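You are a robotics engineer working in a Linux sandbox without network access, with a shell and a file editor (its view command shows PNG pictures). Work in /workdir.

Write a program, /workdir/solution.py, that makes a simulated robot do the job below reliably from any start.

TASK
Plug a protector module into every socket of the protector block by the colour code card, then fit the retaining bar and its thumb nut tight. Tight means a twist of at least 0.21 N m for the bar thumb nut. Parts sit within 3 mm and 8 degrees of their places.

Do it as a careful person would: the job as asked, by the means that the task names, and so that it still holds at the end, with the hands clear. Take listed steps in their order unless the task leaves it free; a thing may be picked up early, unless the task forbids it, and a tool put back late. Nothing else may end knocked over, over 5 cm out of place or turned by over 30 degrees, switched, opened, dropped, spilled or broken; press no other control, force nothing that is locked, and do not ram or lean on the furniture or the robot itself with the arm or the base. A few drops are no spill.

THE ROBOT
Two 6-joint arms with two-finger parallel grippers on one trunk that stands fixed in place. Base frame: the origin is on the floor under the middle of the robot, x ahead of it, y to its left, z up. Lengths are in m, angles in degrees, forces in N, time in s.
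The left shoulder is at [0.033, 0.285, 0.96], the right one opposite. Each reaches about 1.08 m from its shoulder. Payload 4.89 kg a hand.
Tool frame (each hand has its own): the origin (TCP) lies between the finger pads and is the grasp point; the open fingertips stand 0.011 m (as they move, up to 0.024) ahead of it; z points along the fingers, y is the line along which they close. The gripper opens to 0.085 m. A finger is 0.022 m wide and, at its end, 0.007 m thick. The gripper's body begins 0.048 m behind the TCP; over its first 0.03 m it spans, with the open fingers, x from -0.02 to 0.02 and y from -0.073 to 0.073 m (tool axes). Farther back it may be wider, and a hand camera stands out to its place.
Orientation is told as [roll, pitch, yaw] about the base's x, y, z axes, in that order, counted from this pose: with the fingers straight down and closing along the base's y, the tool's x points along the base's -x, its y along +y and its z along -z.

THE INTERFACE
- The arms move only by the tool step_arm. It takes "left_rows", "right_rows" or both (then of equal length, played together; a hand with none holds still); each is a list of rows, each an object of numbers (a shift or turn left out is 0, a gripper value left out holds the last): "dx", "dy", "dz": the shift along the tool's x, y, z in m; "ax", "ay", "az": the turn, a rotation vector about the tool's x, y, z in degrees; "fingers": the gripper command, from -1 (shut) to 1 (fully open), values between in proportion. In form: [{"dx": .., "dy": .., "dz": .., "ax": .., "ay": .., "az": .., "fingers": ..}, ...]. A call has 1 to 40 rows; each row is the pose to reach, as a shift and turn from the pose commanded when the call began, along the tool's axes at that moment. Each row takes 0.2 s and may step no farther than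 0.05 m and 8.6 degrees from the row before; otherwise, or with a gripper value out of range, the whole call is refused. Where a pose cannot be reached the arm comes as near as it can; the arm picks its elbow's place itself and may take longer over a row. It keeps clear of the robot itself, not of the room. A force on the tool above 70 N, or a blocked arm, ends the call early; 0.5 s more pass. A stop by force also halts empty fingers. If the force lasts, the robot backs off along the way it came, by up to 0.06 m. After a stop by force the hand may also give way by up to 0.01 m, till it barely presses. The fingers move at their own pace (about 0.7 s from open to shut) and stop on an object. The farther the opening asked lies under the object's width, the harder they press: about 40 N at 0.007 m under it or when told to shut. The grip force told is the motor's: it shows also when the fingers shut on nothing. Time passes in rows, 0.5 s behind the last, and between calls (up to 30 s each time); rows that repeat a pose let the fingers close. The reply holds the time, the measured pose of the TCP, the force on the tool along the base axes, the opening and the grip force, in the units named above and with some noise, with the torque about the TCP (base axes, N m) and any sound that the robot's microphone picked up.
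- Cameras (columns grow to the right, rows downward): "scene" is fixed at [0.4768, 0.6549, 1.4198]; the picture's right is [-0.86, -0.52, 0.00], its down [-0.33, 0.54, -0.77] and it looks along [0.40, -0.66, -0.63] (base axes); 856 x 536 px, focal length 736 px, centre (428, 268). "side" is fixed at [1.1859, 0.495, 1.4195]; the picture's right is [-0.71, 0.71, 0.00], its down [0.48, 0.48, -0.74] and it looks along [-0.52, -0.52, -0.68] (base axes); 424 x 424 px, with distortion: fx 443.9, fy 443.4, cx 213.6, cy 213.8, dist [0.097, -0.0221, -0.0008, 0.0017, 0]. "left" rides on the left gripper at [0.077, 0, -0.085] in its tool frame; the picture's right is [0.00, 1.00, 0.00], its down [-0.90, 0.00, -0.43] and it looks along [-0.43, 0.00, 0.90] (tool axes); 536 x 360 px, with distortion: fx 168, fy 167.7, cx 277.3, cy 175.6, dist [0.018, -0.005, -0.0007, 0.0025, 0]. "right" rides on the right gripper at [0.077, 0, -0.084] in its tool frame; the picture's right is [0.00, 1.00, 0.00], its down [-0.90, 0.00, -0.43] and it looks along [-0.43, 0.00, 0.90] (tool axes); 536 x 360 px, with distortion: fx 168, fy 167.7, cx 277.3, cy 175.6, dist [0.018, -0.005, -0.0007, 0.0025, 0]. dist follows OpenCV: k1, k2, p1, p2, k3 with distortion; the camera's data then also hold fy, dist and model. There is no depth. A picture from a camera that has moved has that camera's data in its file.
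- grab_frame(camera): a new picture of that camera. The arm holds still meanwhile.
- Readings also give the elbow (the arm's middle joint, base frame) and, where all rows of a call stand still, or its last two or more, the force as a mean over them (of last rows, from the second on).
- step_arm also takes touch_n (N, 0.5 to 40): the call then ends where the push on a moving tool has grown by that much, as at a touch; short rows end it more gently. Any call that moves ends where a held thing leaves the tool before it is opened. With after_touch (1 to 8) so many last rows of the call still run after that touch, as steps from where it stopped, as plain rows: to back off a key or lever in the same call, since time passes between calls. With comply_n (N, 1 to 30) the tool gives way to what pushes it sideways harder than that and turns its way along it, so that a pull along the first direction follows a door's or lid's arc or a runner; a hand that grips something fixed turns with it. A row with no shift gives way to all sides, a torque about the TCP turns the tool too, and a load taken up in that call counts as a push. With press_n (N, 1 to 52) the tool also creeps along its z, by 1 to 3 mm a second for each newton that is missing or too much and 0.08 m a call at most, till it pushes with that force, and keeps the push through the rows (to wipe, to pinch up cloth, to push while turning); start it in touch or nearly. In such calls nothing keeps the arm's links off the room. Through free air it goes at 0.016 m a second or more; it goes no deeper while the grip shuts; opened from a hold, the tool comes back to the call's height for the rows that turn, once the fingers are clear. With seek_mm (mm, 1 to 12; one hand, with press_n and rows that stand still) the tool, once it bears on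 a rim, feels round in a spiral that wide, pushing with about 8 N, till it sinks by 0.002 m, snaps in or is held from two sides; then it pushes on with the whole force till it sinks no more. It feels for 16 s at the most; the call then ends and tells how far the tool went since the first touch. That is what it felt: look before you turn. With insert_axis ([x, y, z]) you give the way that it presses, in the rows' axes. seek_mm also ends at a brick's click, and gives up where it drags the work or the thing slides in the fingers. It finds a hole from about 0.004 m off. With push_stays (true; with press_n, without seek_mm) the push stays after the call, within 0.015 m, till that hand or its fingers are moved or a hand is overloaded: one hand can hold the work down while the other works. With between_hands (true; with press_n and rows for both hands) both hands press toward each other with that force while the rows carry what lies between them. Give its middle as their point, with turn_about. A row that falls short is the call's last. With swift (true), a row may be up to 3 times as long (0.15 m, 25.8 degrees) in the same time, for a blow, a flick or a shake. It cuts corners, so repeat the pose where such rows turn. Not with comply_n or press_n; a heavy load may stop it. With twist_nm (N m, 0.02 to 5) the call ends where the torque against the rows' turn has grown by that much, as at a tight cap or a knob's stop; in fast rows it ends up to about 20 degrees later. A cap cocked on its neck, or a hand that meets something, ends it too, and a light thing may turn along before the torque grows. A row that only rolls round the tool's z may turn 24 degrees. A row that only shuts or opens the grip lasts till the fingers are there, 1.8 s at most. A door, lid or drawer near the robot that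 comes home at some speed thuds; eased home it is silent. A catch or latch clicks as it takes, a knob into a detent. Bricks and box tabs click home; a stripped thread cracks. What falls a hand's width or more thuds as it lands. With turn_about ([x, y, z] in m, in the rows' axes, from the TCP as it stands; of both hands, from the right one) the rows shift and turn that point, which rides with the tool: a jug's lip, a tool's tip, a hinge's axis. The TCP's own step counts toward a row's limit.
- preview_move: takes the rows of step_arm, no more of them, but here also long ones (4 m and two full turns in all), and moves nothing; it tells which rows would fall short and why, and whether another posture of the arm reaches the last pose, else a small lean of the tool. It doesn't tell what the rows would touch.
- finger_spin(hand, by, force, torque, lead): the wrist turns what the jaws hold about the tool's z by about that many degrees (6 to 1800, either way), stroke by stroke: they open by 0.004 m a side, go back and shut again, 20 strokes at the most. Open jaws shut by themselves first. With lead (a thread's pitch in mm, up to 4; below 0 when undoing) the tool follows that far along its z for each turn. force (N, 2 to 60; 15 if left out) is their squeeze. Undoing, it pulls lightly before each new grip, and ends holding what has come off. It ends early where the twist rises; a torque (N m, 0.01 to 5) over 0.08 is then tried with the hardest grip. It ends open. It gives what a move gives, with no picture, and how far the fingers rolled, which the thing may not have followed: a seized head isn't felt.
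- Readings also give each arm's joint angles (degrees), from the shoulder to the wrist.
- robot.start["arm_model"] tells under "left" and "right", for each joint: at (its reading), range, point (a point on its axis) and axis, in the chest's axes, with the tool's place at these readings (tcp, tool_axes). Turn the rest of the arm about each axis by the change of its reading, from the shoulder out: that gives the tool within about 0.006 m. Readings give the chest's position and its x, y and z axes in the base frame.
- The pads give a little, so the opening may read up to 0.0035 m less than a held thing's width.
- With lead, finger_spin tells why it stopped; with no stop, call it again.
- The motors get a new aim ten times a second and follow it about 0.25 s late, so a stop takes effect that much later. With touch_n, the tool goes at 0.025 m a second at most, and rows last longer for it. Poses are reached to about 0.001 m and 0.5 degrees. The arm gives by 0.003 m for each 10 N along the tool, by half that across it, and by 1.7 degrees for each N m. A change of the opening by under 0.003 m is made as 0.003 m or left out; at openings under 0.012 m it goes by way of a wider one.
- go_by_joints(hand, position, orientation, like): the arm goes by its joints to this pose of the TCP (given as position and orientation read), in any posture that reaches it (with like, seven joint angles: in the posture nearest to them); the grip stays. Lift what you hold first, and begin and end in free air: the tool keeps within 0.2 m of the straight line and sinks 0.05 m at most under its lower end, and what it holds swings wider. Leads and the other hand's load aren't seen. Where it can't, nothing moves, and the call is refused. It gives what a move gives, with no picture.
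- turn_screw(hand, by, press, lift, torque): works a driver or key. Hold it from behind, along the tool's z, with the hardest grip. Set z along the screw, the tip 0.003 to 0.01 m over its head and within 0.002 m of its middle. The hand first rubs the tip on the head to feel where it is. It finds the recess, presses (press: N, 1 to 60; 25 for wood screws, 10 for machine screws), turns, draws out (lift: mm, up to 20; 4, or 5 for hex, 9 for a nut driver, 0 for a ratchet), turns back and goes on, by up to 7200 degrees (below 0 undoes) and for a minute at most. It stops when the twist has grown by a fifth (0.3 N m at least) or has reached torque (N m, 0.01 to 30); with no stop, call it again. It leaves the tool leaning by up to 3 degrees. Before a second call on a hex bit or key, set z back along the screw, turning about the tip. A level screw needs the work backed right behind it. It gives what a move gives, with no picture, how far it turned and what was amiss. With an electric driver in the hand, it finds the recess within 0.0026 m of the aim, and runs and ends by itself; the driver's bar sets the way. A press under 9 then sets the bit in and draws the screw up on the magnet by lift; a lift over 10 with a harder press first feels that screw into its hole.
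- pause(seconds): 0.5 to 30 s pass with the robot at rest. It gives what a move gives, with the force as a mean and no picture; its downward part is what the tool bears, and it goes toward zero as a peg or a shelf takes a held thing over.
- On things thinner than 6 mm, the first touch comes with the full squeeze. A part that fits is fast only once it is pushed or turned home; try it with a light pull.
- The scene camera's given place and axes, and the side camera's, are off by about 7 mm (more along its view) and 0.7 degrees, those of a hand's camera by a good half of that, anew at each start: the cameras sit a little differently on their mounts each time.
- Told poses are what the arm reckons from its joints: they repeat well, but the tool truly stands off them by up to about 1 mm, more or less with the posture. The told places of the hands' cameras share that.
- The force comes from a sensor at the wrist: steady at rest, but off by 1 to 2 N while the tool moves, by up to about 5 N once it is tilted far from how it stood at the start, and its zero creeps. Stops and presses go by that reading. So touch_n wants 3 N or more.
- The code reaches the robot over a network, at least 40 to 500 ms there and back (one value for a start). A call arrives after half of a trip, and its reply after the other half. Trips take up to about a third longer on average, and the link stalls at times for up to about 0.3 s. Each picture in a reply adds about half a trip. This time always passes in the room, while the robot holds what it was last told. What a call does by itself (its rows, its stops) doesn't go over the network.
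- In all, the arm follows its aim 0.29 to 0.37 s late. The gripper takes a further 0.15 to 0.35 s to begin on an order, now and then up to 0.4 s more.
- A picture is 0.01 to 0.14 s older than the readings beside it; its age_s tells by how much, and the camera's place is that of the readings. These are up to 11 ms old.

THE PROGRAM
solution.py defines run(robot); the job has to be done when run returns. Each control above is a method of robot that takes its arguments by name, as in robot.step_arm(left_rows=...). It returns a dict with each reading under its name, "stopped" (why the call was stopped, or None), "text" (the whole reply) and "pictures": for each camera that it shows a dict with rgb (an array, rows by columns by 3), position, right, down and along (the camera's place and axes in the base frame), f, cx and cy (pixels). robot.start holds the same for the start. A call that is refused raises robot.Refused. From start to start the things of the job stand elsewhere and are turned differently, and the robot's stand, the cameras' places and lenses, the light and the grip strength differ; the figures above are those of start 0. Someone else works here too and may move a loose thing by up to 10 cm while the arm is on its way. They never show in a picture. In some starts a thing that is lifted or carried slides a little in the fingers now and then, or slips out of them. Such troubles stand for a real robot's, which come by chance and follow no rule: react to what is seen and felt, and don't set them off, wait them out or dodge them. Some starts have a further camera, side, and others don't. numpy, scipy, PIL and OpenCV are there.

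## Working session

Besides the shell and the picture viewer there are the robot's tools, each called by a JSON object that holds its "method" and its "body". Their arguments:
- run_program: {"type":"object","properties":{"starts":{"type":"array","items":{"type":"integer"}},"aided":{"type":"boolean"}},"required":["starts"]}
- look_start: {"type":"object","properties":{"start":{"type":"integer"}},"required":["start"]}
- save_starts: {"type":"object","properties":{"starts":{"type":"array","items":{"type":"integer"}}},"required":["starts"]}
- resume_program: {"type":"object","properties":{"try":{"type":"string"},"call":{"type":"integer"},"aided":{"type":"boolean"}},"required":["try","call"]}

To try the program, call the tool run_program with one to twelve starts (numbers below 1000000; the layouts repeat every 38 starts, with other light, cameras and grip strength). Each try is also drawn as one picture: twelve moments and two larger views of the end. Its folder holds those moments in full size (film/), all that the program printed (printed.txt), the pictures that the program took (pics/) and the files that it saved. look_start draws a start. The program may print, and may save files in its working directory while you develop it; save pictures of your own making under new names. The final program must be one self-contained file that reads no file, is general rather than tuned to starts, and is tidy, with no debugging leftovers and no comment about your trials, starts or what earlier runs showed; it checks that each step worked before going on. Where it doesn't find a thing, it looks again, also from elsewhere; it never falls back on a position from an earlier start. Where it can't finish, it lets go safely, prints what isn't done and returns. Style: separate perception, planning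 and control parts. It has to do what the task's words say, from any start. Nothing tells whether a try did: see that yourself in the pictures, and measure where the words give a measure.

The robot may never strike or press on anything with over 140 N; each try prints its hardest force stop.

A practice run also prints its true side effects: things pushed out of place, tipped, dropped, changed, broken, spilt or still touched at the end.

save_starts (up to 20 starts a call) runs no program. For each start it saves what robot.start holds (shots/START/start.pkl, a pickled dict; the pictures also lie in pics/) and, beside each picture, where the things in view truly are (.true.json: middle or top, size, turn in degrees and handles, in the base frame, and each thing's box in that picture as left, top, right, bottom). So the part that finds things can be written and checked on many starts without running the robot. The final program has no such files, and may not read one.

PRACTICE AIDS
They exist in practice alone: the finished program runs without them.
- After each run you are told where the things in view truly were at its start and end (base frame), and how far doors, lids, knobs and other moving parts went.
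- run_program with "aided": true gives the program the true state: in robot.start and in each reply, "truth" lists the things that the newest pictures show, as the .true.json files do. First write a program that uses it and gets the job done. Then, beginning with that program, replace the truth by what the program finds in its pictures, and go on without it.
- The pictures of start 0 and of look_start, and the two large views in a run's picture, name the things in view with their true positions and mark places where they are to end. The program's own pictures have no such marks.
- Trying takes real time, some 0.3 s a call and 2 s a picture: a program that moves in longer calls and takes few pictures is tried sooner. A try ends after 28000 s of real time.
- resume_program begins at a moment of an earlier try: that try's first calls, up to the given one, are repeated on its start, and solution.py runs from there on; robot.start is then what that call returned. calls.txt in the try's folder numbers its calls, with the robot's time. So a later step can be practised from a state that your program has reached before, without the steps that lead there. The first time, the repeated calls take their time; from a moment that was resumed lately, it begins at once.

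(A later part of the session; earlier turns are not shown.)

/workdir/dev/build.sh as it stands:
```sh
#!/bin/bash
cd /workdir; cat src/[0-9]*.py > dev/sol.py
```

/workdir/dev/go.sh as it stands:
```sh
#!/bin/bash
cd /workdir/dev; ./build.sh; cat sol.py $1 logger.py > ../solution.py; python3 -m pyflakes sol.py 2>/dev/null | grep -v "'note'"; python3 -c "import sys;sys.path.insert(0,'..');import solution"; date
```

{"method": "run_program", "body": {"starts": [1000,1001,1002,1003,1004,1005,1006,1007,1008,1009,1010,1011]}}

```text
start 1000: the program ran to its end; ended at 1016 s after 363 calls; force stops 0; side effects: none; picture: runs/018_start1000/film.png
truly, at the start (base frame, m): protector block middle [0.833, 0.105, 0.77], turned -90.0 degrees; retaining bar middle [0.967, -0.184, 0.753], turned -95.0 degrees; protector module middle [0.816, -0.045, 0.748], turned 111.0 degrees; protector module middle [0.845, -0.221, 0.768], turned -92.0 degrees; protector module middle [0.805, -0.136, 0.768], turned -92.0 degrees; protector module middle [0.847, -0.137, 0.768], turned -92.0 degrees; protector module middle [0.888, -0.18, 0.768], turned -92.0 degrees; protector module middle [0.804, -0.178, 0.768], turned -92.0 degrees; protector module middle [0.846, -0.179, 0.768], turned -92.0 degrees; protector module middle [0.752, -0.197, 0.748], turned 99.0 degrees; protector module middle [0.887, -0.222, 0.768], turned -92.0 degrees; protector module middle [0.891, -0.096, 0.768], turned -92.0 degrees; protector module middle [0.849, -0.095, 0.768], turned -92.0 degrees; protector module middle [0.889, -0.138, 0.768], turned -92.0 degrees; bar thumb nut middle [0.851, -0.279, 0.752], turned -117.0 degrees
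truly, at the end (base frame, m): protector block middle [0.833, 0.105, 0.77], turned -90.0 degrees; retaining bar middle [0.832, 0.105, 0.788], turned -90.0 degrees; protector module middle [0.852, 0.02, 0.779], turned 90.0 degrees; protector module middle [0.852, 0.156, 0.779], turned -90.0 degrees; protector module middle [0.814, 0.156, 0.779], turned -90.0 degrees; protector module middle [0.852, 0.088, 0.779], turned -90.0 degrees; protector module middle [0.852, 0.054, 0.779], turned -90.0 degrees; protector module middle [0.852, 0.122, 0.779], turned -90.0 degrees; protector module middle [0.814, 0.19, 0.779], turned 90.0 degrees; protector module middle [0.814, 0.054, 0.779], turned 90.0 degrees; protector module middle [0.814, 0.122, 0.779], turned -90.0 degrees; protector module middle [0.814, 0.088, 0.779], turned -90.0 degrees; protector module middle [0.852, 0.19, 0.779], turned -90.0 degrees; protector module middle [0.814, 0.02, 0.779], turned -90.0 degrees; bar thumb nut middle [0.833, 0.105, 0.804], turned -56.0 degrees
Trying again: the black module slipped out of the right hand.
Done: every socket has its module, the bar is on and the thumb nut is tight.

start 1001: the program ran to its end; ended at 826 s after 334 calls; force stops 0; side effects: none; picture: runs/018_start1001/film.png
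truly, at the start (base frame, m): protector block middle [0.833, 0.155, 0.77], turned -90.0 degrees; retaining bar middle [0.965, -0.132, 0.753], turned -91.0 degrees; protector module middle [0.791, -0.037, 0.768], turned -90.0 degrees; protector module middle [0.833, -0.163, 0.768], turned -90.0 degrees; protector module middle [0.734, -0.057, 0.748], turned -68.0 degrees; protector module middle [0.833, -0.079, 0.768], turned -90.0 degrees; protector module middle [0.875, -0.121, 0.768], turned -90.0 degrees; protector module middle [0.791, -0.121, 0.768], turned -90.0 degrees; protector module middle [0.833, -0.121, 0.768], turned -90.0 degrees; protector module middle [0.747, -0.183, 0.748], turned -12.0 degrees; protector module middle [0.873, -0.21, 0.748], turned 139.0 degrees; protector module middle [0.91, -0.001, 0.748], turned -116.0 degrees; protector module middle [0.833, -0.037, 0.768], turned -90.0 degrees; protector module middle [0.875, -0.079, 0.768], turned -90.0 degrees; bar thumb nut middle [0.862, -0.247, 0.752], turned -31.0 degrees
truly, at the end (base frame, m): protector block middle [0.833, 0.155, 0.77], turned -90.0 degrees; retaining bar middle [0.914, -0.03, 0.743], turned -87.0 degrees; protector module middle [0.814, 0.206, 0.779], turned -90.0 degrees; protector module middle [0.814, 0.07, 0.779], turned 90.0 degrees; protector module middle [0.852, 0.07, 0.779], turned 90.0 degrees; protector module middle [0.814, 0.24, 0.779], turned -90.0 degrees; protector module middle [0.852, 0.104, 0.779], turned -90.0 degrees; protector module middle [0.814, 0.104, 0.779], turned -90.0 degrees; protector module middle [0.852, 0.138, 0.779], turned -90.0 degrees; protector module middle [0.852, 0.172, 0.779], turned 90.0 degrees; protector module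 middle [0.814, 0.172, 0.779], turned -90.0 degrees; protector module middle [0.814, 0.138, 0.778], turned -90.0 degrees; protector module middle [0.852, 0.24, 0.779], turned -90.0 degrees; protector module middle [0.852, 0.205, 0.779], turned -90.0 degrees; bar thumb nut middle [0.862, -0.245, 0.752], turned -31.0 degrees
Trying again: the retaining bar slipped out of the right hand.
Not done: fitting the retaining bar, tightening the thumb nut (Impasse: not found or out of reach: retaining bar).

start 1002: the program ran to its end; ended at 1032 s after 379 calls; force stops 0; side effects: none; picture: runs/018_start1002/film.png
truly, at the start (base frame, m): protector block middle [0.783, 0.105, 0.77], turned -90.0 degrees; retaining bar middle [0.906, -0.17, 0.753], turned -89.0 degrees; protector module middle [0.689, -0.019, 0.748], turned 118.0 degrees; protector module middle [0.783, -0.213, 0.768], turned -90.0 degrees; protector module middle [0.741, -0.129, 0.768], turned -90.0 degrees; protector module middle [0.783, -0.129, 0.768], turned -90.0 degrees; protector module middle [0.855, -0.178, 0.764], turned 94.0 degrees; protector module middle [0.704, -0.161, 0.748], turned -154.0 degrees; protector module middle [0.783, -0.171, 0.768], turned -90.0 degrees; protector module middle [0.741, -0.213, 0.768], turned -90.0 degrees; protector module middle [0.825, -0.213, 0.768], turned -90.0 degrees; protector module middle [0.85, -0.051, 0.748], turned -123.0 degrees; protector module middle [0.771, -0.049, 0.748], turned -88.0 degrees; protector module middle [0.825, -0.129, 0.768], turned -90.0 degrees; bar thumb nut middle [0.771, -0.306, 0.752], turned -99.0 degrees; colour code card middle [0.906, 0.115, 0.79], turned -90.0 degrees
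truly, at the end (base frame, m): protector block middle [0.783, 0.105, 0.77], turned -90.0 degrees; retaining bar middle [0.782, 0.105, 0.788], turned -90.0 degrees; protector module middle [0.802, 0.19, 0.779], turned -90.0 degrees; protector module middle [0.764, 0.088, 0.779], turned 90.0 degrees; protector module middle [0.764, 0.156, 0.779], turned -90.0 degrees; protector module middle [0.764, 0.19, 0.779], turned -90.0 degrees; protector module middle [0.764, 0.122, 0.779], turned -90.0 degrees; protector module middle [0.802, 0.122, 0.778], turned 89.0 degrees; protector module middle [0.802, 0.087, 0.779], turned -90.0 degrees; protector module middle [0.764, 0.054, 0.779], turned -90.0 degrees; protector module middle [0.802, 0.054, 0.779], turned -90.0 degrees; protector module middle [0.764, 0.02, 0.779], turned 90.0 degrees; protector module middle [0.802, 0.02, 0.778], turned 90.0 degrees; protector module middle [0.802, 0.156, 0.779], turned 90.0 degrees; bar thumb nut middle [0.783, 0.105, 0.804], turned -72.0 degrees
Done: every socket has its module, the bar is on and the thumb nut is tight.

start 1003: the program ran to its end; ended at 1058 s after 404 calls; force stops 0; side effects: none; picture: runs/018_start1003/film.png
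truly, at the start (base frame, m): protector block middle [0.833, 0.105, 0.77], turned -90.0 degrees; retaining bar middle [0.963, -0.167, 0.753], turned -95.0 degrees; protector module middle [0.791, -0.087, 0.768], turned -90.0 degrees; protector module middle [0.815, -0.25, 0.748], turned -90.0 degrees; protector module middle [0.745, -0.154, 0.748], turned -178.0 degrees; protector module middle [0.833, -0.129, 0.768], turned -90.0 degrees; protector module middle [0.875, -0.171, 0.768], turned -90.0 degrees; protector module middle [0.791, -0.171, 0.768], turned -90.0 degrees; protector module middle [0.833, -0.171, 0.768], turned -90.0 degrees; protector module middle [0.791, -0.213, 0.768], turned -90.0 degrees; protector module middle [0.875, -0.213, 0.768], turned -90.0 degrees; protector module middle [0.875, -0.087, 0.768], turned -90.0 degrees; protector module middle [0.825, -0.044, 0.748], turned 98.0 degrees; protector module middle [0.875, -0.129, 0.768], turned -90.0 degrees; bar thumb nut middle [0.786, -0.303, 0.752], turned 2.0 degrees; module holder middle [0.833, -0.15, 0.75], turned -90.0 degrees
truly, at the end (base frame, m): protector block middle [0.833, 0.105, 0.77], turned -90.0 degrees; retaining bar middle [0.833, 0.105, 0.788], turned -90.0 degrees; protector module middle [0.814, 0.156, 0.779], turned -90.0 degrees; protector module middle [0.814, 0.02, 0.779], turned 90.0 degrees; protector module middle [0.852, 0.19, 0.778], turned -90.0 degrees; protector module middle [0.814, 0.19, 0.778], turned -90.0 degrees; protector module middle [0.814, 0.122, 0.779], turned -90.0 degrees; protector module middle [0.852, 0.02, 0.779], turned 90.0 degrees; protector module middle [0.852, 0.088, 0.779], turned -90.0 degrees; protector module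 middle [0.814, 0.054, 0.779], turned -90.0 degrees; protector module middle [0.852, 0.054, 0.779], turned -90.0 degrees; protector module middle [0.852, 0.156, 0.778], turned -90.0 degrees; protector module middle [0.852, 0.122, 0.779], turned 90.0 degrees; protector module middle [0.814, 0.088, 0.779], turned -90.0 degrees; bar thumb nut middle [0.833, 0.105, 0.804], turned 41.0 degrees
Trying again: the blue module slipped out of the right hand.
Done: every socket has its module, the bar is on and the thumb nut is tight.

start 1004: the program ran to its end; ended at 868 s after 313 calls; force stops 0; side effects: none; picture: runs/018_start1004/film.png
truly, at the start (base frame, m): protector block middle [0.833, 0.205, 0.77], turned -90.0 degrees; retaining bar middle [0.954, -0.07, 0.753], turned -89.0 degrees; protector module middle [0.76, 0.042, 0.748], turned 174.0 degrees; protector module middle [0.833, -0.113, 0.768], turned -90.0 degrees; protector module middle [0.791, -0.029, 0.768], turned -90.0 degrees; protector module middle [0.833, -0.029, 0.768], turned -90.0 degrees; protector module middle [0.875, -0.071, 0.768], turned -90.0 degrees; protector module middle [0.791, -0.071, 0.768], turned -90.0 degrees; protector module middle [0.833, -0.071, 0.768], turned -90.0 degrees; protector module middle [0.791, -0.113, 0.768], turned -90.0 degrees; protector module middle [0.912, -0.111, 0.748], turned 3.0 degrees; protector module middle [0.875, 0.013, 0.768], turned -90.0 degrees; protector module middle [0.833, 0.013, 0.768], turned -90.0 degrees; protector module middle [0.875, -0.029, 0.768], turned -90.0 degrees; bar thumb nut middle [0.819, -0.167, 0.752], turned -173.0 degrees; module holder middle [0.833, -0.05, 0.75], turned -90.0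 degrees
truly, at the end (base frame, m): protector block middle [0.833, 0.205, 0.77], turned -90.0 degrees; retaining bar middle [0.833, 0.206, 0.788], turned -90.0 degrees; protector module middle [0.852, 0.12, 0.779], turned 90.0 degrees; protector module middle [0.814, 0.12, 0.779], turned 90.0 degrees; protector module middle [0.814, 0.256, 0.779], turned -90.0 degrees; protector module middle [0.814, 0.29, 0.779], turned -90.0 degrees; protector module middle [0.852, 0.154, 0.779], turned -91.0 degrees; protector module middle [0.852, 0.29, 0.779], turned -90.0 degrees; protector module middle [0.852, 0.188, 0.778], turned -90.0 degrees; protector module middle [0.852, 0.222, 0.779], turned 90.0 degrees; protector module middle [0.814, 0.222, 0.779], turned 90.0 degrees; protector module middle [0.814, 0.188, 0.779], turned -90.0 degrees; protector module middle [0.814, 0.154, 0.779], turned -91.0 degrees; protector module middle [0.852, 0.256, 0.778], turned -90.0 degrees; bar thumb nut middle [0.833, 0.205, 0.804], turned 154.0 degrees
Done: every socket has its module, the bar is on and the thumb nut is tight.

start 1005: the program ran to its end; ended at 1142 s after 426 calls; force stops 0; side effects: none; picture: runs/018_start1005/film.png
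truly, at the start (base frame, m): protector block middle [0.883, 0.105, 0.77], turned -90.0 degrees; retaining bar middle [1.007, -0.162, 0.753], turned -91.0 degrees; protector module middle [0.789, -0.022, 0.748], turned 153.0 degrees; protector module middle [0.883, -0.213, 0.768], turned -90.0 degrees; protector module middle [0.841, -0.129, 0.768], turned -90.0 degrees; protector module middle [0.883, -0.129, 0.768], turned -90.0 degrees; protector module middle [0.925, -0.171, 0.768], turned -90.0 degrees; protector module middle [0.801, -0.162, 0.748], turned -26.0 degrees; protector module middle [0.883, -0.171, 0.768], turned -90.0 degrees; protector module middle [0.841, -0.213, 0.768], turned -90.0 degrees; protector module middle [0.925, -0.213, 0.768], turned -90.0 degrees; protector module middle [0.94, -0.045, 0.748], turned -121.0 degrees; protector module middle [0.883, -0.087, 0.768], turned -90.0 degrees; protector module middle [0.925, -0.129, 0.768], turned -90.0 degrees; bar thumb nut middle [0.875, -0.291, 0.752], turned -70.0 degrees; module holder middle [0.883, -0.15, 0.75], turned -90.0 degrees
truly, at the end (base frame, m): protector block middle [0.883, 0.105, 0.77], turned -90.0 degrees; retaining bar middle [0.883, 0.105, 0.788], turned -90.0 degrees; protector module middle [0.864, 0.156, 0.779], turned -90.0 degrees; protector module middle [0.864, 0.02, 0.779], turned -90.0 degrees; protector module middle [0.902, 0.02, 0.779], turned -90.0 degrees; protector module middle [0.864, 0.19, 0.779], turned -90.0 degrees; protector module middle [0.902, 0.054, 0.779], turned -90.0 degrees; protector module middle [0.902, 0.122, 0.779], turned -90.0 degrees; protector module middle [0.902, 0.088, 0.779], turned -90.0 degrees; protector module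 middle [0.864, 0.054, 0.779], turned -90.0 degrees; protector module middle [0.864, 0.122, 0.778], turned -90.0 degrees; protector module middle [0.902, 0.156, 0.779], turned -90.0 degrees; protector module middle [0.902, 0.19, 0.779], turned -90.0 degrees; protector module middle [0.864, 0.088, 0.779], turned -90.0 degrees; bar thumb nut middle [0.883, 0.105, 0.804], turned -27.0 degrees
Trying again: the black module slipped out of the left hand.
Done: every socket has its module, the bar is on and the thumb nut is tight.

start 1006: the program ran to its end; ended at 787 s after 296 calls; force stops 0; side effects: none; picture: runs/018_start1006/film.png
truly, at the start (base frame, m): protector block middle [0.783, 0.105, 0.77], turned -90.0 degrees; retaining bar middle [0.922, -0.168, 0.753], turned -91.0 degrees; protector module middle [0.689, -0.029, 0.748], turned -89.0 degrees; protector module middle [0.773, -0.206, 0.768], turned -91.0 degrees; protector module middle [0.732, -0.121, 0.768], turned -91.0 degrees; protector module middle [0.774, -0.122, 0.768], turned -91.0 degrees; protector module middle [0.816, -0.164, 0.768], turned -91.0 degrees; protector module middle [0.732, -0.163, 0.768], turned -91.0 degrees; protector module middle [0.774, -0.164, 0.768], turned -91.0 degrees; protector module middle [0.731, -0.205, 0.768], turned -91.0 degrees; protector module middle [0.86, -0.197, 0.748], turned 20.0 degrees; protector module middle [0.817, -0.08, 0.768], turned -91.0 degrees; protector module middle [0.775, -0.08, 0.768], turned -91.0 degrees; protector module middle [0.876, -0.108, 0.75], turned 180.0 degrees; bar thumb nut middle [0.829, -0.266, 0.752], turned 164.0 degrees; colour code card middle [0.906, 0.115, 0.79], turned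 -90.0 degrees
truly, at the end (base frame, m): protector block middle [0.783, 0.105, 0.77], turned -90.0 degrees; retaining bar middle [0.783, 0.105, 0.788], turned -90.0 degrees; protector module middle [0.802, 0.122, 0.779], turned 90.0 degrees; protector module middle [0.764, 0.02, 0.779], turned -90.0 degrees; protector module middle [0.764, 0.156, 0.779], turned -90.0 degrees; protector module middle [0.764, 0.19, 0.779], turned -90.0 degrees; protector module middle [0.802, 0.054, 0.779], turned -90.0 degrees; protector module middle [0.802, 0.02, 0.779], turned -90.0 degrees; protector module middle [0.802, 0.088, 0.779], turned -90.0 degrees; protector module middle [0.764, 0.054, 0.779], turned -90.0 degrees; protector module middle [0.764, 0.122, 0.778], turned 90.0 degrees; protector module middle [0.764, 0.088, 0.779], turned -90.0 degrees; protector module middle [0.802, 0.19, 0.779], turned -90.0 degrees; protector module middle [0.802, 0.156, 0.779], turned -90.0 degrees; bar thumb nut middle [0.783, 0.105, 0.804], turned 179.0 degrees
Done: every socket has its module, the bar is on and the thumb nut is tight.

start 1007: the program ran to its end; ended at 698 s after 269 calls; force stops 0; side effects: none; picture: runs/018_start1007/film.png
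truly, at the start (base frame, m): protector block middle [0.883, 0.255, 0.77], turned -90.0 degrees; retaining bar middle [1.005, -0.001, 0.753], turned -86.0 degrees; protector module middle [0.846, 0.078, 0.768], turned -97.0 degrees; protector module middle [0.872, -0.052, 0.768], turned -97.0 degrees; protector module middle [0.841, 0.037, 0.768], turned -97.0 degrees; protector module middle [0.883, 0.031, 0.768], turned -97.0 degrees; protector module middle [0.973, -0.019, 0.748], turned 0.0 degrees; protector module middle [0.836, -0.005, 0.768], turned -97.0 degrees; protector module middle [0.878, -0.01, 0.768], turned -97.0 degrees; protector module middle [0.847, -0.097, 0.748], turned 88.0 degrees; protector module middle [0.952, -0.061, 0.748], turned -14.0 degrees; protector module middle [0.93, 0.068, 0.768], turned -97.0 degrees; protector module middle [0.888, 0.073, 0.768], turned -97.0 degrees; protector module middle [0.925, 0.026, 0.768], turned -97.0 degrees; bar thumb nut middle [0.934, -0.133, 0.752], turned 48.0 degrees; module holder middle [0.88, 0.011, 0.75], turned -97.0 degrees
truly, at the end (base frame, m): protector block middle [0.883, 0.255, 0.77], turned -90.0 degrees; retaining bar middle [1.005, -0.001, 0.753], turned -86.0 degrees; protector module middle [0.894, 0.074, 0.768], turned 149.0 degrees; protector module middle [0.864, 0.17, 0.779], turned -91.0 degrees; protector module middle [0.864, 0.204, 0.779], turned -90.0 degrees; protector module middle [0.864, 0.34, 0.778], turned -90.0 degrees; protector module middle [0.973, -0.019, 0.748], turned 0.0 degrees; protector module middle [0.845, 0.057, 0.768], turned 87.0 degrees; protector module middle [0.902, 0.238, 0.779], turned -90.0 degrees; protector module middle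 [0.902, 0.34, 0.779], turned 89.0 degrees; protector module middle [0.902, 0.204, 0.779], turned 90.0 degrees; protector module middle [0.928, 0.066, 0.768], turned -96.0 degrees; protector module middle [0.902, 0.17, 0.779], turned -90.0 degrees; protector module middle [0.924, 0.024, 0.768], turned -96.0 degrees; bar thumb nut middle [0.934, -0.133, 0.752], turned 48.0 degrees
Trying again: the black module slipped out of the left hand.
Trying again: the black module did not go into its place.
Trying again: the black module did not go into its place.
Trying again: the black module did not go into its place.
Trying again: the black module did not go into its place.
Not done: plugging in the modules, fitting the retaining bar, tightening the thumb nut (Impasse: not found or out of reach: blue module, blue module, black module, green module).

start 1008: the program ran to its end; ended at 1097 s after 346 calls; force stops 0; side effects: none; picture: runs/018_start1008/film.png
truly, at the start (base frame, m): protector block middle [0.833, 0.205, 0.77], turned -90.0 degrees; retaining bar middle [0.964, -0.041, 0.753], turned -92.0 degrees; protector module middle [0.791, 0.013, 0.768], turned -90.0 degrees; protector module middle [0.833, -0.113, 0.768], turned -90.0 degrees; protector module middle [0.745, 0.009, 0.748], turned 7.0 degrees; protector module middle [0.833, -0.029, 0.768], turned -90.0 degrees; protector module middle [0.914, -0.095, 0.748], turned 158.0 degrees; protector module middle [0.791, -0.071, 0.768], turned -90.0 degrees; protector module middle [0.833, -0.071, 0.768], turned -90.0 degrees; protector module middle [0.791, -0.113, 0.768], turned -90.0 degrees; protector module middle [0.875, -0.113, 0.768], turned -90.0 degrees; protector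 module middle [0.894, 0.05, 0.748], turned -105.0 degrees; protector module middle [0.833, 0.013, 0.768], turned -90.0 degrees; protector module middle [0.909, -0.045, 0.748], turned -2.0 degrees; bar thumb nut middle [0.897, -0.173, 0.752], turned 22.0 degrees; module holder middle [0.833, -0.05, 0.75], turned -90.0 degrees
truly, at the end (base frame, m): protector block middle [0.833, 0.205, 0.77], turned -90.0 degrees; retaining bar middle [0.833, 0.205, 0.788], turned -90.0 degrees; protector module middle [0.814, 0.255, 0.779], turned -90.0 degrees; protector module middle [0.814, 0.12, 0.779], turned 90.0 degrees; protector module middle [0.852, 0.12, 0.779], turned 90.0 degrees; protector module middle [0.814, 0.29, 0.779], turned -90.0 degrees; protector module middle [0.814, 0.222, 0.779], turned 90.0 degrees; protector module middle [0.852, 0.29, 0.779], turned -90.0 degrees; protector module middle [0.852, 0.188, 0.779], turned -90.0 degrees; protector module middle [0.852, 0.222, 0.778], turned 90.0 degrees; protector module middle [0.852, 0.154, 0.779], turned -90.0 degrees; protector module middle [0.814, 0.187, 0.779], turned -90.0 degrees; protector module middle [0.814, 0.154, 0.779], turned -90.0 degrees; protector module middle [0.852, 0.256, 0.779], turned 90.0 degrees; bar thumb nut middle [0.833, 0.205, 0.804], turned 4.0 degrees
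Done: every socket has its module, the bar is on and the thumb nut is tight.

start 1009: the program ran to its end; ended at 1005 s after 376 calls; force stops 0; side effects: none; picture: runs/018_start1009/film.png
truly, at the start (base frame, m): protector block middle [0.869, 0.322, 0.77], turned 90.0 degrees; retaining bar middle [1.006, -0.033, 0.753], turned -94.0 degrees; protector module middle [0.858, 0.144, 0.748], turned 136.0 degrees; protector module middle [0.883, -0.063, 0.768], turned -90.0 degrees; protector module middle [0.841, 0.021, 0.768], turned -90.0 degrees; protector module middle [0.883, 0.021, 0.768], turned -90.0 degrees; protector module middle [0.968, -0.043, 0.748], turned 167.0 degrees; protector module middle [0.807, -0.007, 0.748], turned 0.0 degrees; protector module middle [0.883, -0.021, 0.768], turned -90.0 degrees; protector module middle [0.841, -0.063, 0.768], turned -90.0 degrees; protector module middle [0.925, -0.063, 0.768], turned -90.0 degrees; protector module middle [0.925, 0.063, 0.768], turned -90.0 degrees; protector module middle [0.883, 0.063, 0.768], turned -90.0 degrees; protector module middle [0.925, 0.021, 0.768], turned -90.0 degrees; bar thumb nut middle [0.887, -0.128, 0.752], turned 76.0 degrees; colour code card middle [0.999, 0.302, 0.79], turned -86.0 degrees
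truly, at the end (base frame, m): protector block middle [0.869, 0.322, 0.77], turned 90.0 degrees; retaining bar middle [0.869, 0.321, 0.788], turned -90.0 degrees; protector module middle [0.889, 0.373, 0.779], turned 89.0 degrees; protector module middle [0.889, 0.407, 0.779], turned -91.0 degrees; protector module middle [0.851, 0.407, 0.779], turned -91.0 degrees; protector module middle [0.85, 0.339, 0.779], turned 90.0 degrees; protector module middle [0.888, 0.304, 0.779], turned -91.0 degrees; protector module middle [0.888, 0.271, 0.778], turned 90.0 degrees; protector module middle [0.888, 0.237, 0.779], turned -90.0 degrees; protector module middle [0.85, 0.237, 0.779], turned -90.0 degrees; protector module middle [0.851, 0.373, 0.779], turned -90.0 degrees; protector module middle [0.85, 0.271, 0.779], turned -91.0 degrees; protector module middle [0.85, 0.305, 0.779], turned -90.0 degrees; protector module middle [0.888, 0.339, 0.779], turned 89.0 degrees; bar thumb nut middle [0.869, 0.322, 0.804], turned 119.0 degrees
Done: every socket has its module, the bar is on and the thumb nut is tight.

start 1010: the program ran to its end; ended at 1095 s after 358 calls; force stops 0; side effects: none; picture: runs/018_start1010/film.png
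truly, at the start (base frame, m): protector block middle [0.733, 0.055, 0.77], turned -90.0 degrees; retaining bar middle [0.863, -0.206, 0.753], turned -96.0 degrees; protector module middle [0.633, -0.077, 0.748], turned -52.0 degrees; protector module middle [0.733, -0.263, 0.768], turned -90.0 degrees; protector module middle [0.691, -0.179, 0.768], turned -90.0 degrees; protector module middle [0.733, -0.179, 0.768], turned -90.0 degrees; protector module middle [0.775, -0.221, 0.768], turned -90.0 degrees; protector module middle [0.653, -0.209, 0.748], turned 170.0 degrees; protector module middle [0.733, -0.221, 0.768], turned -90.0 degrees; protector module middle [0.64, -0.285, 0.748], turned -142.0 degrees; protector module middle [0.775, -0.263, 0.768], turned -90.0 degrees; protector module middle [0.794, -0.1, 0.748], turned -87.0 degrees; protector module middle [0.71, -0.095, 0.748], turned 120.0 degrees; protector module middle [0.775, -0.179, 0.768], turned -90.0 degrees; bar thumb nut middle [0.732, -0.322, 0.752], turned 116.0 degrees; module holder middle [0.733, -0.2, 0.75], turned -90.0 degrees
truly, at the end (base frame, m): protector block middle [0.733, 0.055, 0.77], turned -90.0 degrees; retaining bar middle [0.733, 0.056, 0.788], turned -90.0 degrees; protector module middle [0.714, 0.106, 0.779], turned -90.0 degrees; protector module middle [0.714, -0.03, 0.779], turned -90.0 degrees; protector module middle [0.714, 0.004, 0.779], turned -90.0 degrees; protector module middle [0.752, 0.038, 0.779], turned 90.0 degrees; protector module middle [0.714, 0.072, 0.779], turned 90.0 degrees; protector module middle [0.752, -0.03, 0.779], turned 90.0 degrees; protector module middle [0.714, 0.14, 0.778], turned -90.0 degrees; protector module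 middle [0.752, 0.14, 0.779], turned -89.0 degrees; protector module middle [0.752, 0.004, 0.779], turned -90.0 degrees; protector module middle [0.714, 0.038, 0.779], turned -90.0 degrees; protector module middle [0.752, 0.072, 0.779], turned 90.0 degrees; protector module middle [0.752, 0.106, 0.779], turned -90.0 degrees; bar thumb nut middle [0.733, 0.055, 0.804], turned 113.0 degrees; module holder middle [0.733, -0.2, 0.75], turned -90.0 degrees
Done: every socket has its module, the bar is on and the thumb nut is tight.

start 1011: the program ran to its end; ended at 964 s after 344 calls; force stops 0; side effects: none; picture: runs/018_start1011/film.png
truly, at the start (base frame, m): protector block middle [0.733, 0.105, 0.77], turned -90.0 degrees; retaining bar middle [0.867, -0.149, 0.753], turned -92.0 degrees; protector module middle [0.637, -0.063, 0.748], turned 62.0 degrees; protector module middle [0.751, -0.249, 0.748], turned 87.0 degrees; protector module middle [0.637, -0.137, 0.748], turned 27.0 degrees; protector module middle [0.739, -0.119, 0.768], turned -93.0 degrees; protector module middle [0.779, -0.162, 0.768], turned -93.0 degrees; protector module middle [0.695, -0.158, 0.768], turned -93.0 degrees; protector module middle [0.737, -0.16, 0.768], turned -93.0 degrees; protector module middle [0.702, -0.253, 0.748], turned -179.0 degrees; protector module middle [0.777, -0.204, 0.768], turned -93.0 degrees; protector module middle [0.783, -0.079, 0.768], turned -93.0 degrees; protector module middle [0.741, -0.077, 0.768], turned -93.0 degrees; protector module middle [0.781, -0.121, 0.768], turned -93.0 degrees; bar thumb nut middle [0.781, -0.313, 0.752], turned -37.0 degrees; module holder middle [0.738, -0.139, 0.75], turned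 -93.0 degrees
truly, at the end (base frame, m): protector block middle [0.733, 0.105, 0.77], turned -90.0 degrees; retaining bar middle [0.733, 0.105, 0.788], turned -90.0 degrees; protector module middle [0.752, 0.02, 0.779], turned 90.0 degrees; protector module middle [0.714, 0.088, 0.779], turned -90.0 degrees; protector module middle [0.752, 0.19, 0.779], turned -90.0 degrees; protector module middle [0.714, 0.19, 0.779], turned -90.0 degrees; protector module middle [0.714, 0.122, 0.779], turned 90.0 degrees; protector module middle [0.714, 0.054, 0.779], turned -90.0 degrees; protector module middle [0.752, 0.088, 0.779], turned -90.0 degrees; protector module middle [0.752, 0.122, 0.779], turned 90.0 degrees; protector module middle [0.752, 0.054, 0.779], turned -90.0 degrees; protector module middle [0.752, 0.156, 0.779], turned -90.0 degrees; protector module middle [0.714, 0.156, 0.779], turned -90.0 degrees; protector module middle [0.714, 0.02, 0.779], turned -90.0 degrees; bar thumb nut middle [0.733, 0.105, 0.804], turned -14.0 degrees
Trying again: the black module does not look seated.
Done: every socket has its module, the bar is on and the thumb nut is tight.
```

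View /workdir/runs/018_start1001/film.png

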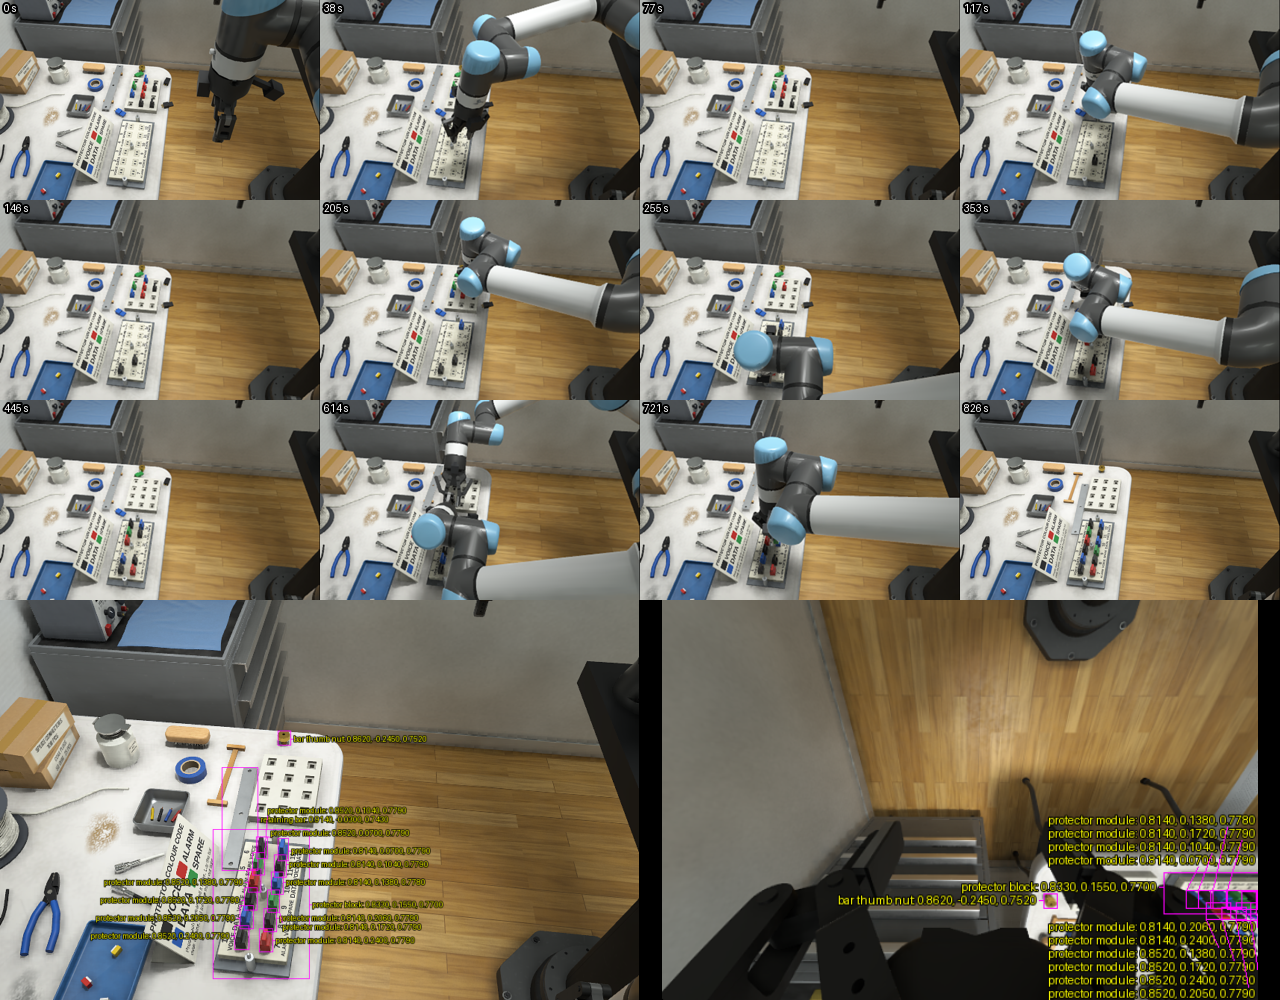

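View /workdir/runs/018_start1007/film.png

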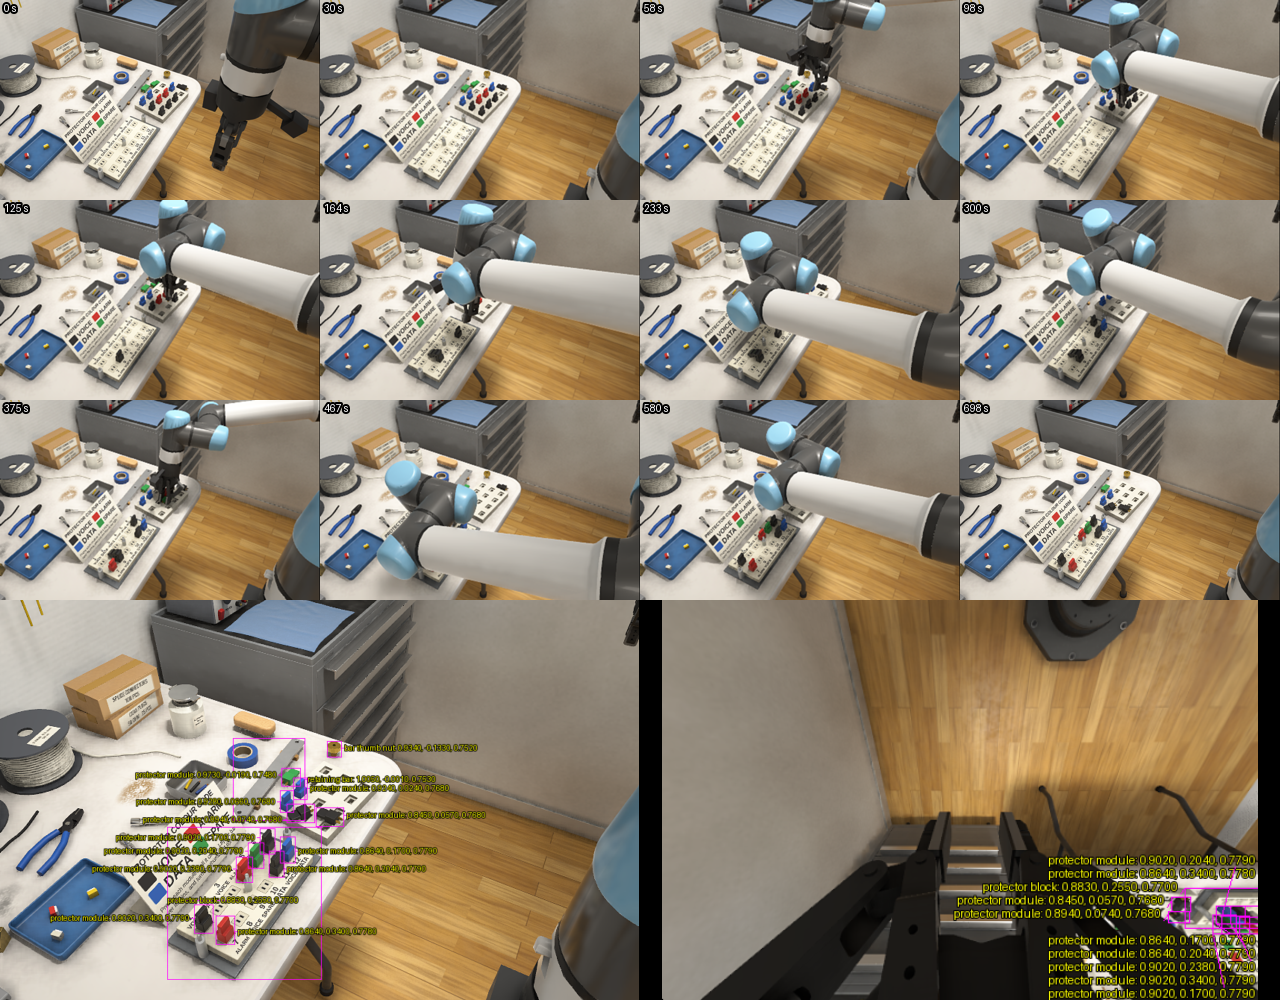

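```bash
cd /workdir; ls runs/018_start1001 runs/018_start1001/film; ls runs/018_start1001/pics | tail -8; ls runs/018_start1001/pics | wc -l; tail -5 runs/018_start1001/calls.txt | cut -c1-300; cat runs/018_start1001/pics/$(ls runs/018_start1001/pics | grep json | tail -1)
```

```text
runs/018_start1001:
calls.txt
film
film.png
pics
printed.txt
solution.py

runs/018_start1001/film:
00_0s.png
01_38s.png
02_77s.png
03_117s.png
04_146s.png
05_205s.png
06_255s.png
07_353s.png
08_445s.png
09_614s.png
10_721s.png
11_826s.png
378_right.json
378_right.png
380_right.json
380_right.png
382_right.json
382_right.png
384_right.json
384_right.png
124
330 807.0 s step_arm
331 807.1 s grab_frame
332 810.3 s step_arm
333 810.4 s grab_frame
334 825.5 s step_arm
{"position": [0.9879, -0.0358, 0.9742], "right": [0.5009, -0.8655, -0.0063], "down": [-0.8416, -0.4888, 0.2297], "along": [-0.2019, -0.1097, -0.9732], "f": 168.0, "cx": 277.3, "cy": 175.6, "fy": 167.7, "dist": [0.018, -0.005, -0.0007, 0.0025, 0], "model": "radial", "age_s": 0.034}
```

```bash
cd /workdir; dev/go.sh
```

```text
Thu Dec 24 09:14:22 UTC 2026
```

{"method": "run_program", "body": {"starts": [1001,1007,1011], "aided": true}}

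```text
start 1001: the program ran to its end; ended at 1021 s after 353 calls; force stops 0; side effects: none; picture: runs/019_start1001/film.png
truly, at the start (base frame, m): protector block middle [0.833, 0.155, 0.77], turned -90.0 degrees; retaining bar middle [0.965, -0.132, 0.753], turned -91.0 degrees; protector module middle [0.791, -0.037, 0.768], turned -90.0 degrees; protector module middle [0.833, -0.163, 0.768], turned -90.0 degrees; protector module middle [0.734, -0.057, 0.748], turned -68.0 degrees; protector module middle [0.833, -0.079, 0.768], turned -90.0 degrees; protector module middle [0.875, -0.121, 0.768], turned -90.0 degrees; protector module middle [0.791, -0.121, 0.768], turned -90.0 degrees; protector module middle [0.833, -0.121, 0.768], turned -90.0 degrees; protector module middle [0.747, -0.183, 0.748], turned -12.0 degrees; protector module middle [0.873, -0.21, 0.748], turned 139.0 degrees; protector module middle [0.91, -0.001, 0.748], turned -116.0 degrees; protector module middle [0.833, -0.037, 0.768], turned -90.0 degrees; protector module middle [0.875, -0.079, 0.768], turned -90.0 degrees; bar thumb nut middle [0.862, -0.247, 0.752], turned -31.0 degrees
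truly, at the end (base frame, m): protector block middle [0.833, 0.155, 0.77], turned -90.0 degrees; retaining bar middle [0.833, 0.156, 0.788], turned -90.0 degrees; protector module middle [0.814, 0.206, 0.779], turned -90.0 degrees; protector module middle [0.814, 0.07, 0.779], turned 90.0 degrees; protector module middle [0.852, 0.07, 0.779], turned 90.0 degrees; protector module middle [0.814, 0.24, 0.779], turned -90.0 degrees; protector module middle [0.852, 0.104, 0.779], turned -90.0 degrees; protector module middle [0.814, 0.104, 0.779], turned -90.0 degrees; protector module middle [0.852, 0.138, 0.779], turned -90.0 degrees; protector module middle [0.852, 0.172, 0.779], turned 90.0 degrees; protector module middle [0.814, 0.172, 0.779], turned -90.0 degrees; protector module middle [0.852, 0.206, 0.779], turned 90.0 degrees; protector module middle [0.852, 0.24, 0.778], turned -90.0 degrees; protector module middle [0.814, 0.138, 0.779], turned -90.0 degrees; bar thumb nut middle [0.833, 0.155, 0.804], turned 17.0 degrees

start 1007: the program ran to its end; ended at 1171 s after 415 calls; force stops 0; side effects: none; picture: runs/019_start1007/film.png
truly, at the start (base frame, m): protector block middle [0.883, 0.255, 0.77], turned -90.0 degrees; retaining bar middle [1.005, -0.001, 0.753], turned -86.0 degrees; protector module middle [0.846, 0.078, 0.768], turned -97.0 degrees; protector module middle [0.872, -0.052, 0.768], turned -97.0 degrees; protector module middle [0.841, 0.037, 0.768], turned -97.0 degrees; protector module middle [0.883, 0.031, 0.768], turned -97.0 degrees; protector module middle [0.973, -0.019, 0.748], turned 0.0 degrees; protector module middle [0.836, -0.005, 0.768], turned -97.0 degrees; protector module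 middle [0.878, -0.01, 0.768], turned -97.0 degrees; protector module middle [0.847, -0.097, 0.748], turned 88.0 degrees; protector module middle [0.952, -0.061, 0.748], turned -14.0 degrees; protector module middle [0.93, 0.068, 0.768], turned -97.0 degrees; protector module middle [0.888, 0.073, 0.768], turned -97.0 degrees; protector module middle [0.925, 0.026, 0.768], turned -97.0 degrees; bar thumb nut middle [0.934, -0.133, 0.752], turned 48.0 degrees; module holder middle [0.88, 0.011, 0.75], turned -97.0 degrees
truly, at the end (base frame, m): protector block middle [0.883, 0.255, 0.77], turned -90.0 degrees; retaining bar middle [0.884, 0.256, 0.788], turned -90.0 degrees; protector module middle [0.864, 0.306, 0.779], turned -90.0 degrees; protector module middle [0.864, 0.17, 0.779], turned -91.0 degrees; protector module middle [0.864, 0.204, 0.779], turned -91.0 degrees; protector module middle [0.864, 0.34, 0.779], turned -90.0 degrees; protector module middle [0.864, 0.272, 0.779], turned 90.0 degrees; protector module middle [0.902, 0.34, 0.778], turned -90.0 degrees; protector module middle [0.902, 0.238, 0.779], turned -90.0 degrees; protector module middle [0.902, 0.17, 0.779], turned 90.0 degrees; protector module middle [0.902, 0.204, 0.779], turned 90.0 degrees; protector module middle [0.902, 0.306, 0.779], turned -90.0 degrees; protector module middle [0.902, 0.272, 0.779], turned 90.0 degrees; protector module middle [0.864, 0.238, 0.779], turned 90.0 degrees; bar thumb nut middle [0.883, 0.255, 0.804], turned 64.0 degrees

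start 1011: the program ran to its end; ended at 878 s after 304 calls; force stops 0; side effects: none; picture: runs/019_start1011/film.png
truly, at the start (base frame, m): protector block middle [0.733, 0.105, 0.77], turned -90.0 degrees; retaining bar middle [0.867, -0.149, 0.753], turned -92.0 degrees; protector module middle [0.637, -0.063, 0.748], turned 62.0 degrees; protector module middle [0.751, -0.249, 0.748], turned 87.0 degrees; protector module middle [0.637, -0.137, 0.748], turned 27.0 degrees; protector module middle [0.739, -0.119, 0.768], turned -93.0 degrees; protector module middle [0.779, -0.162, 0.768], turned -93.0 degrees; protector module middle [0.695, -0.158, 0.768], turned -93.0 degrees; protector module middle [0.737, -0.16, 0.768], turned -93.0 degrees; protector module middle [0.702, -0.253, 0.748], turned -179.0 degrees; protector module middle [0.777, -0.204, 0.768], turned -93.0 degrees; protector module middle [0.783, -0.079, 0.768], turned -93.0 degrees; protector module middle [0.741, -0.077, 0.768], turned -93.0 degrees; protector module middle [0.781, -0.121, 0.768], turned -93.0 degrees; bar thumb nut middle [0.781, -0.313, 0.752], turned -37.0 degrees; module holder middle [0.738, -0.139, 0.75], turned -93.0 degrees
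truly, at the end (base frame, m): protector block middle [0.733, 0.105, 0.77], turned -90.0 degrees; retaining bar middle [0.733, 0.106, 0.788], turned -90.0 degrees; protector module middle [0.752, 0.02, 0.779], turned 90.0 degrees; protector module middle [0.714, 0.088, 0.779], turned -90.0 degrees; protector module middle [0.752, 0.19, 0.779], turned -90.0 degrees; protector module middle [0.714, 0.19, 0.779], turned -90.0 degrees; protector module middle [0.714, 0.122, 0.779], turned 90.0 degrees; protector module middle [0.714, 0.054, 0.779], turned -90.0 degrees; protector module middle [0.752, 0.088, 0.779], turned -90.0 degrees; protector module middle [0.752, 0.122, 0.779], turned 90.0 degrees; protector module middle [0.752, 0.054, 0.779], turned -90.0 degrees; protector module middle [0.752, 0.156, 0.779], turned -90.0 degrees; protector module middle [0.714, 0.156, 0.779], turned -90.0 degrees; protector module middle [0.714, 0.02, 0.778], turned -90.0 degrees; bar thumb nut middle [0.733, 0.105, 0.804], turned -58.0 degrees
```

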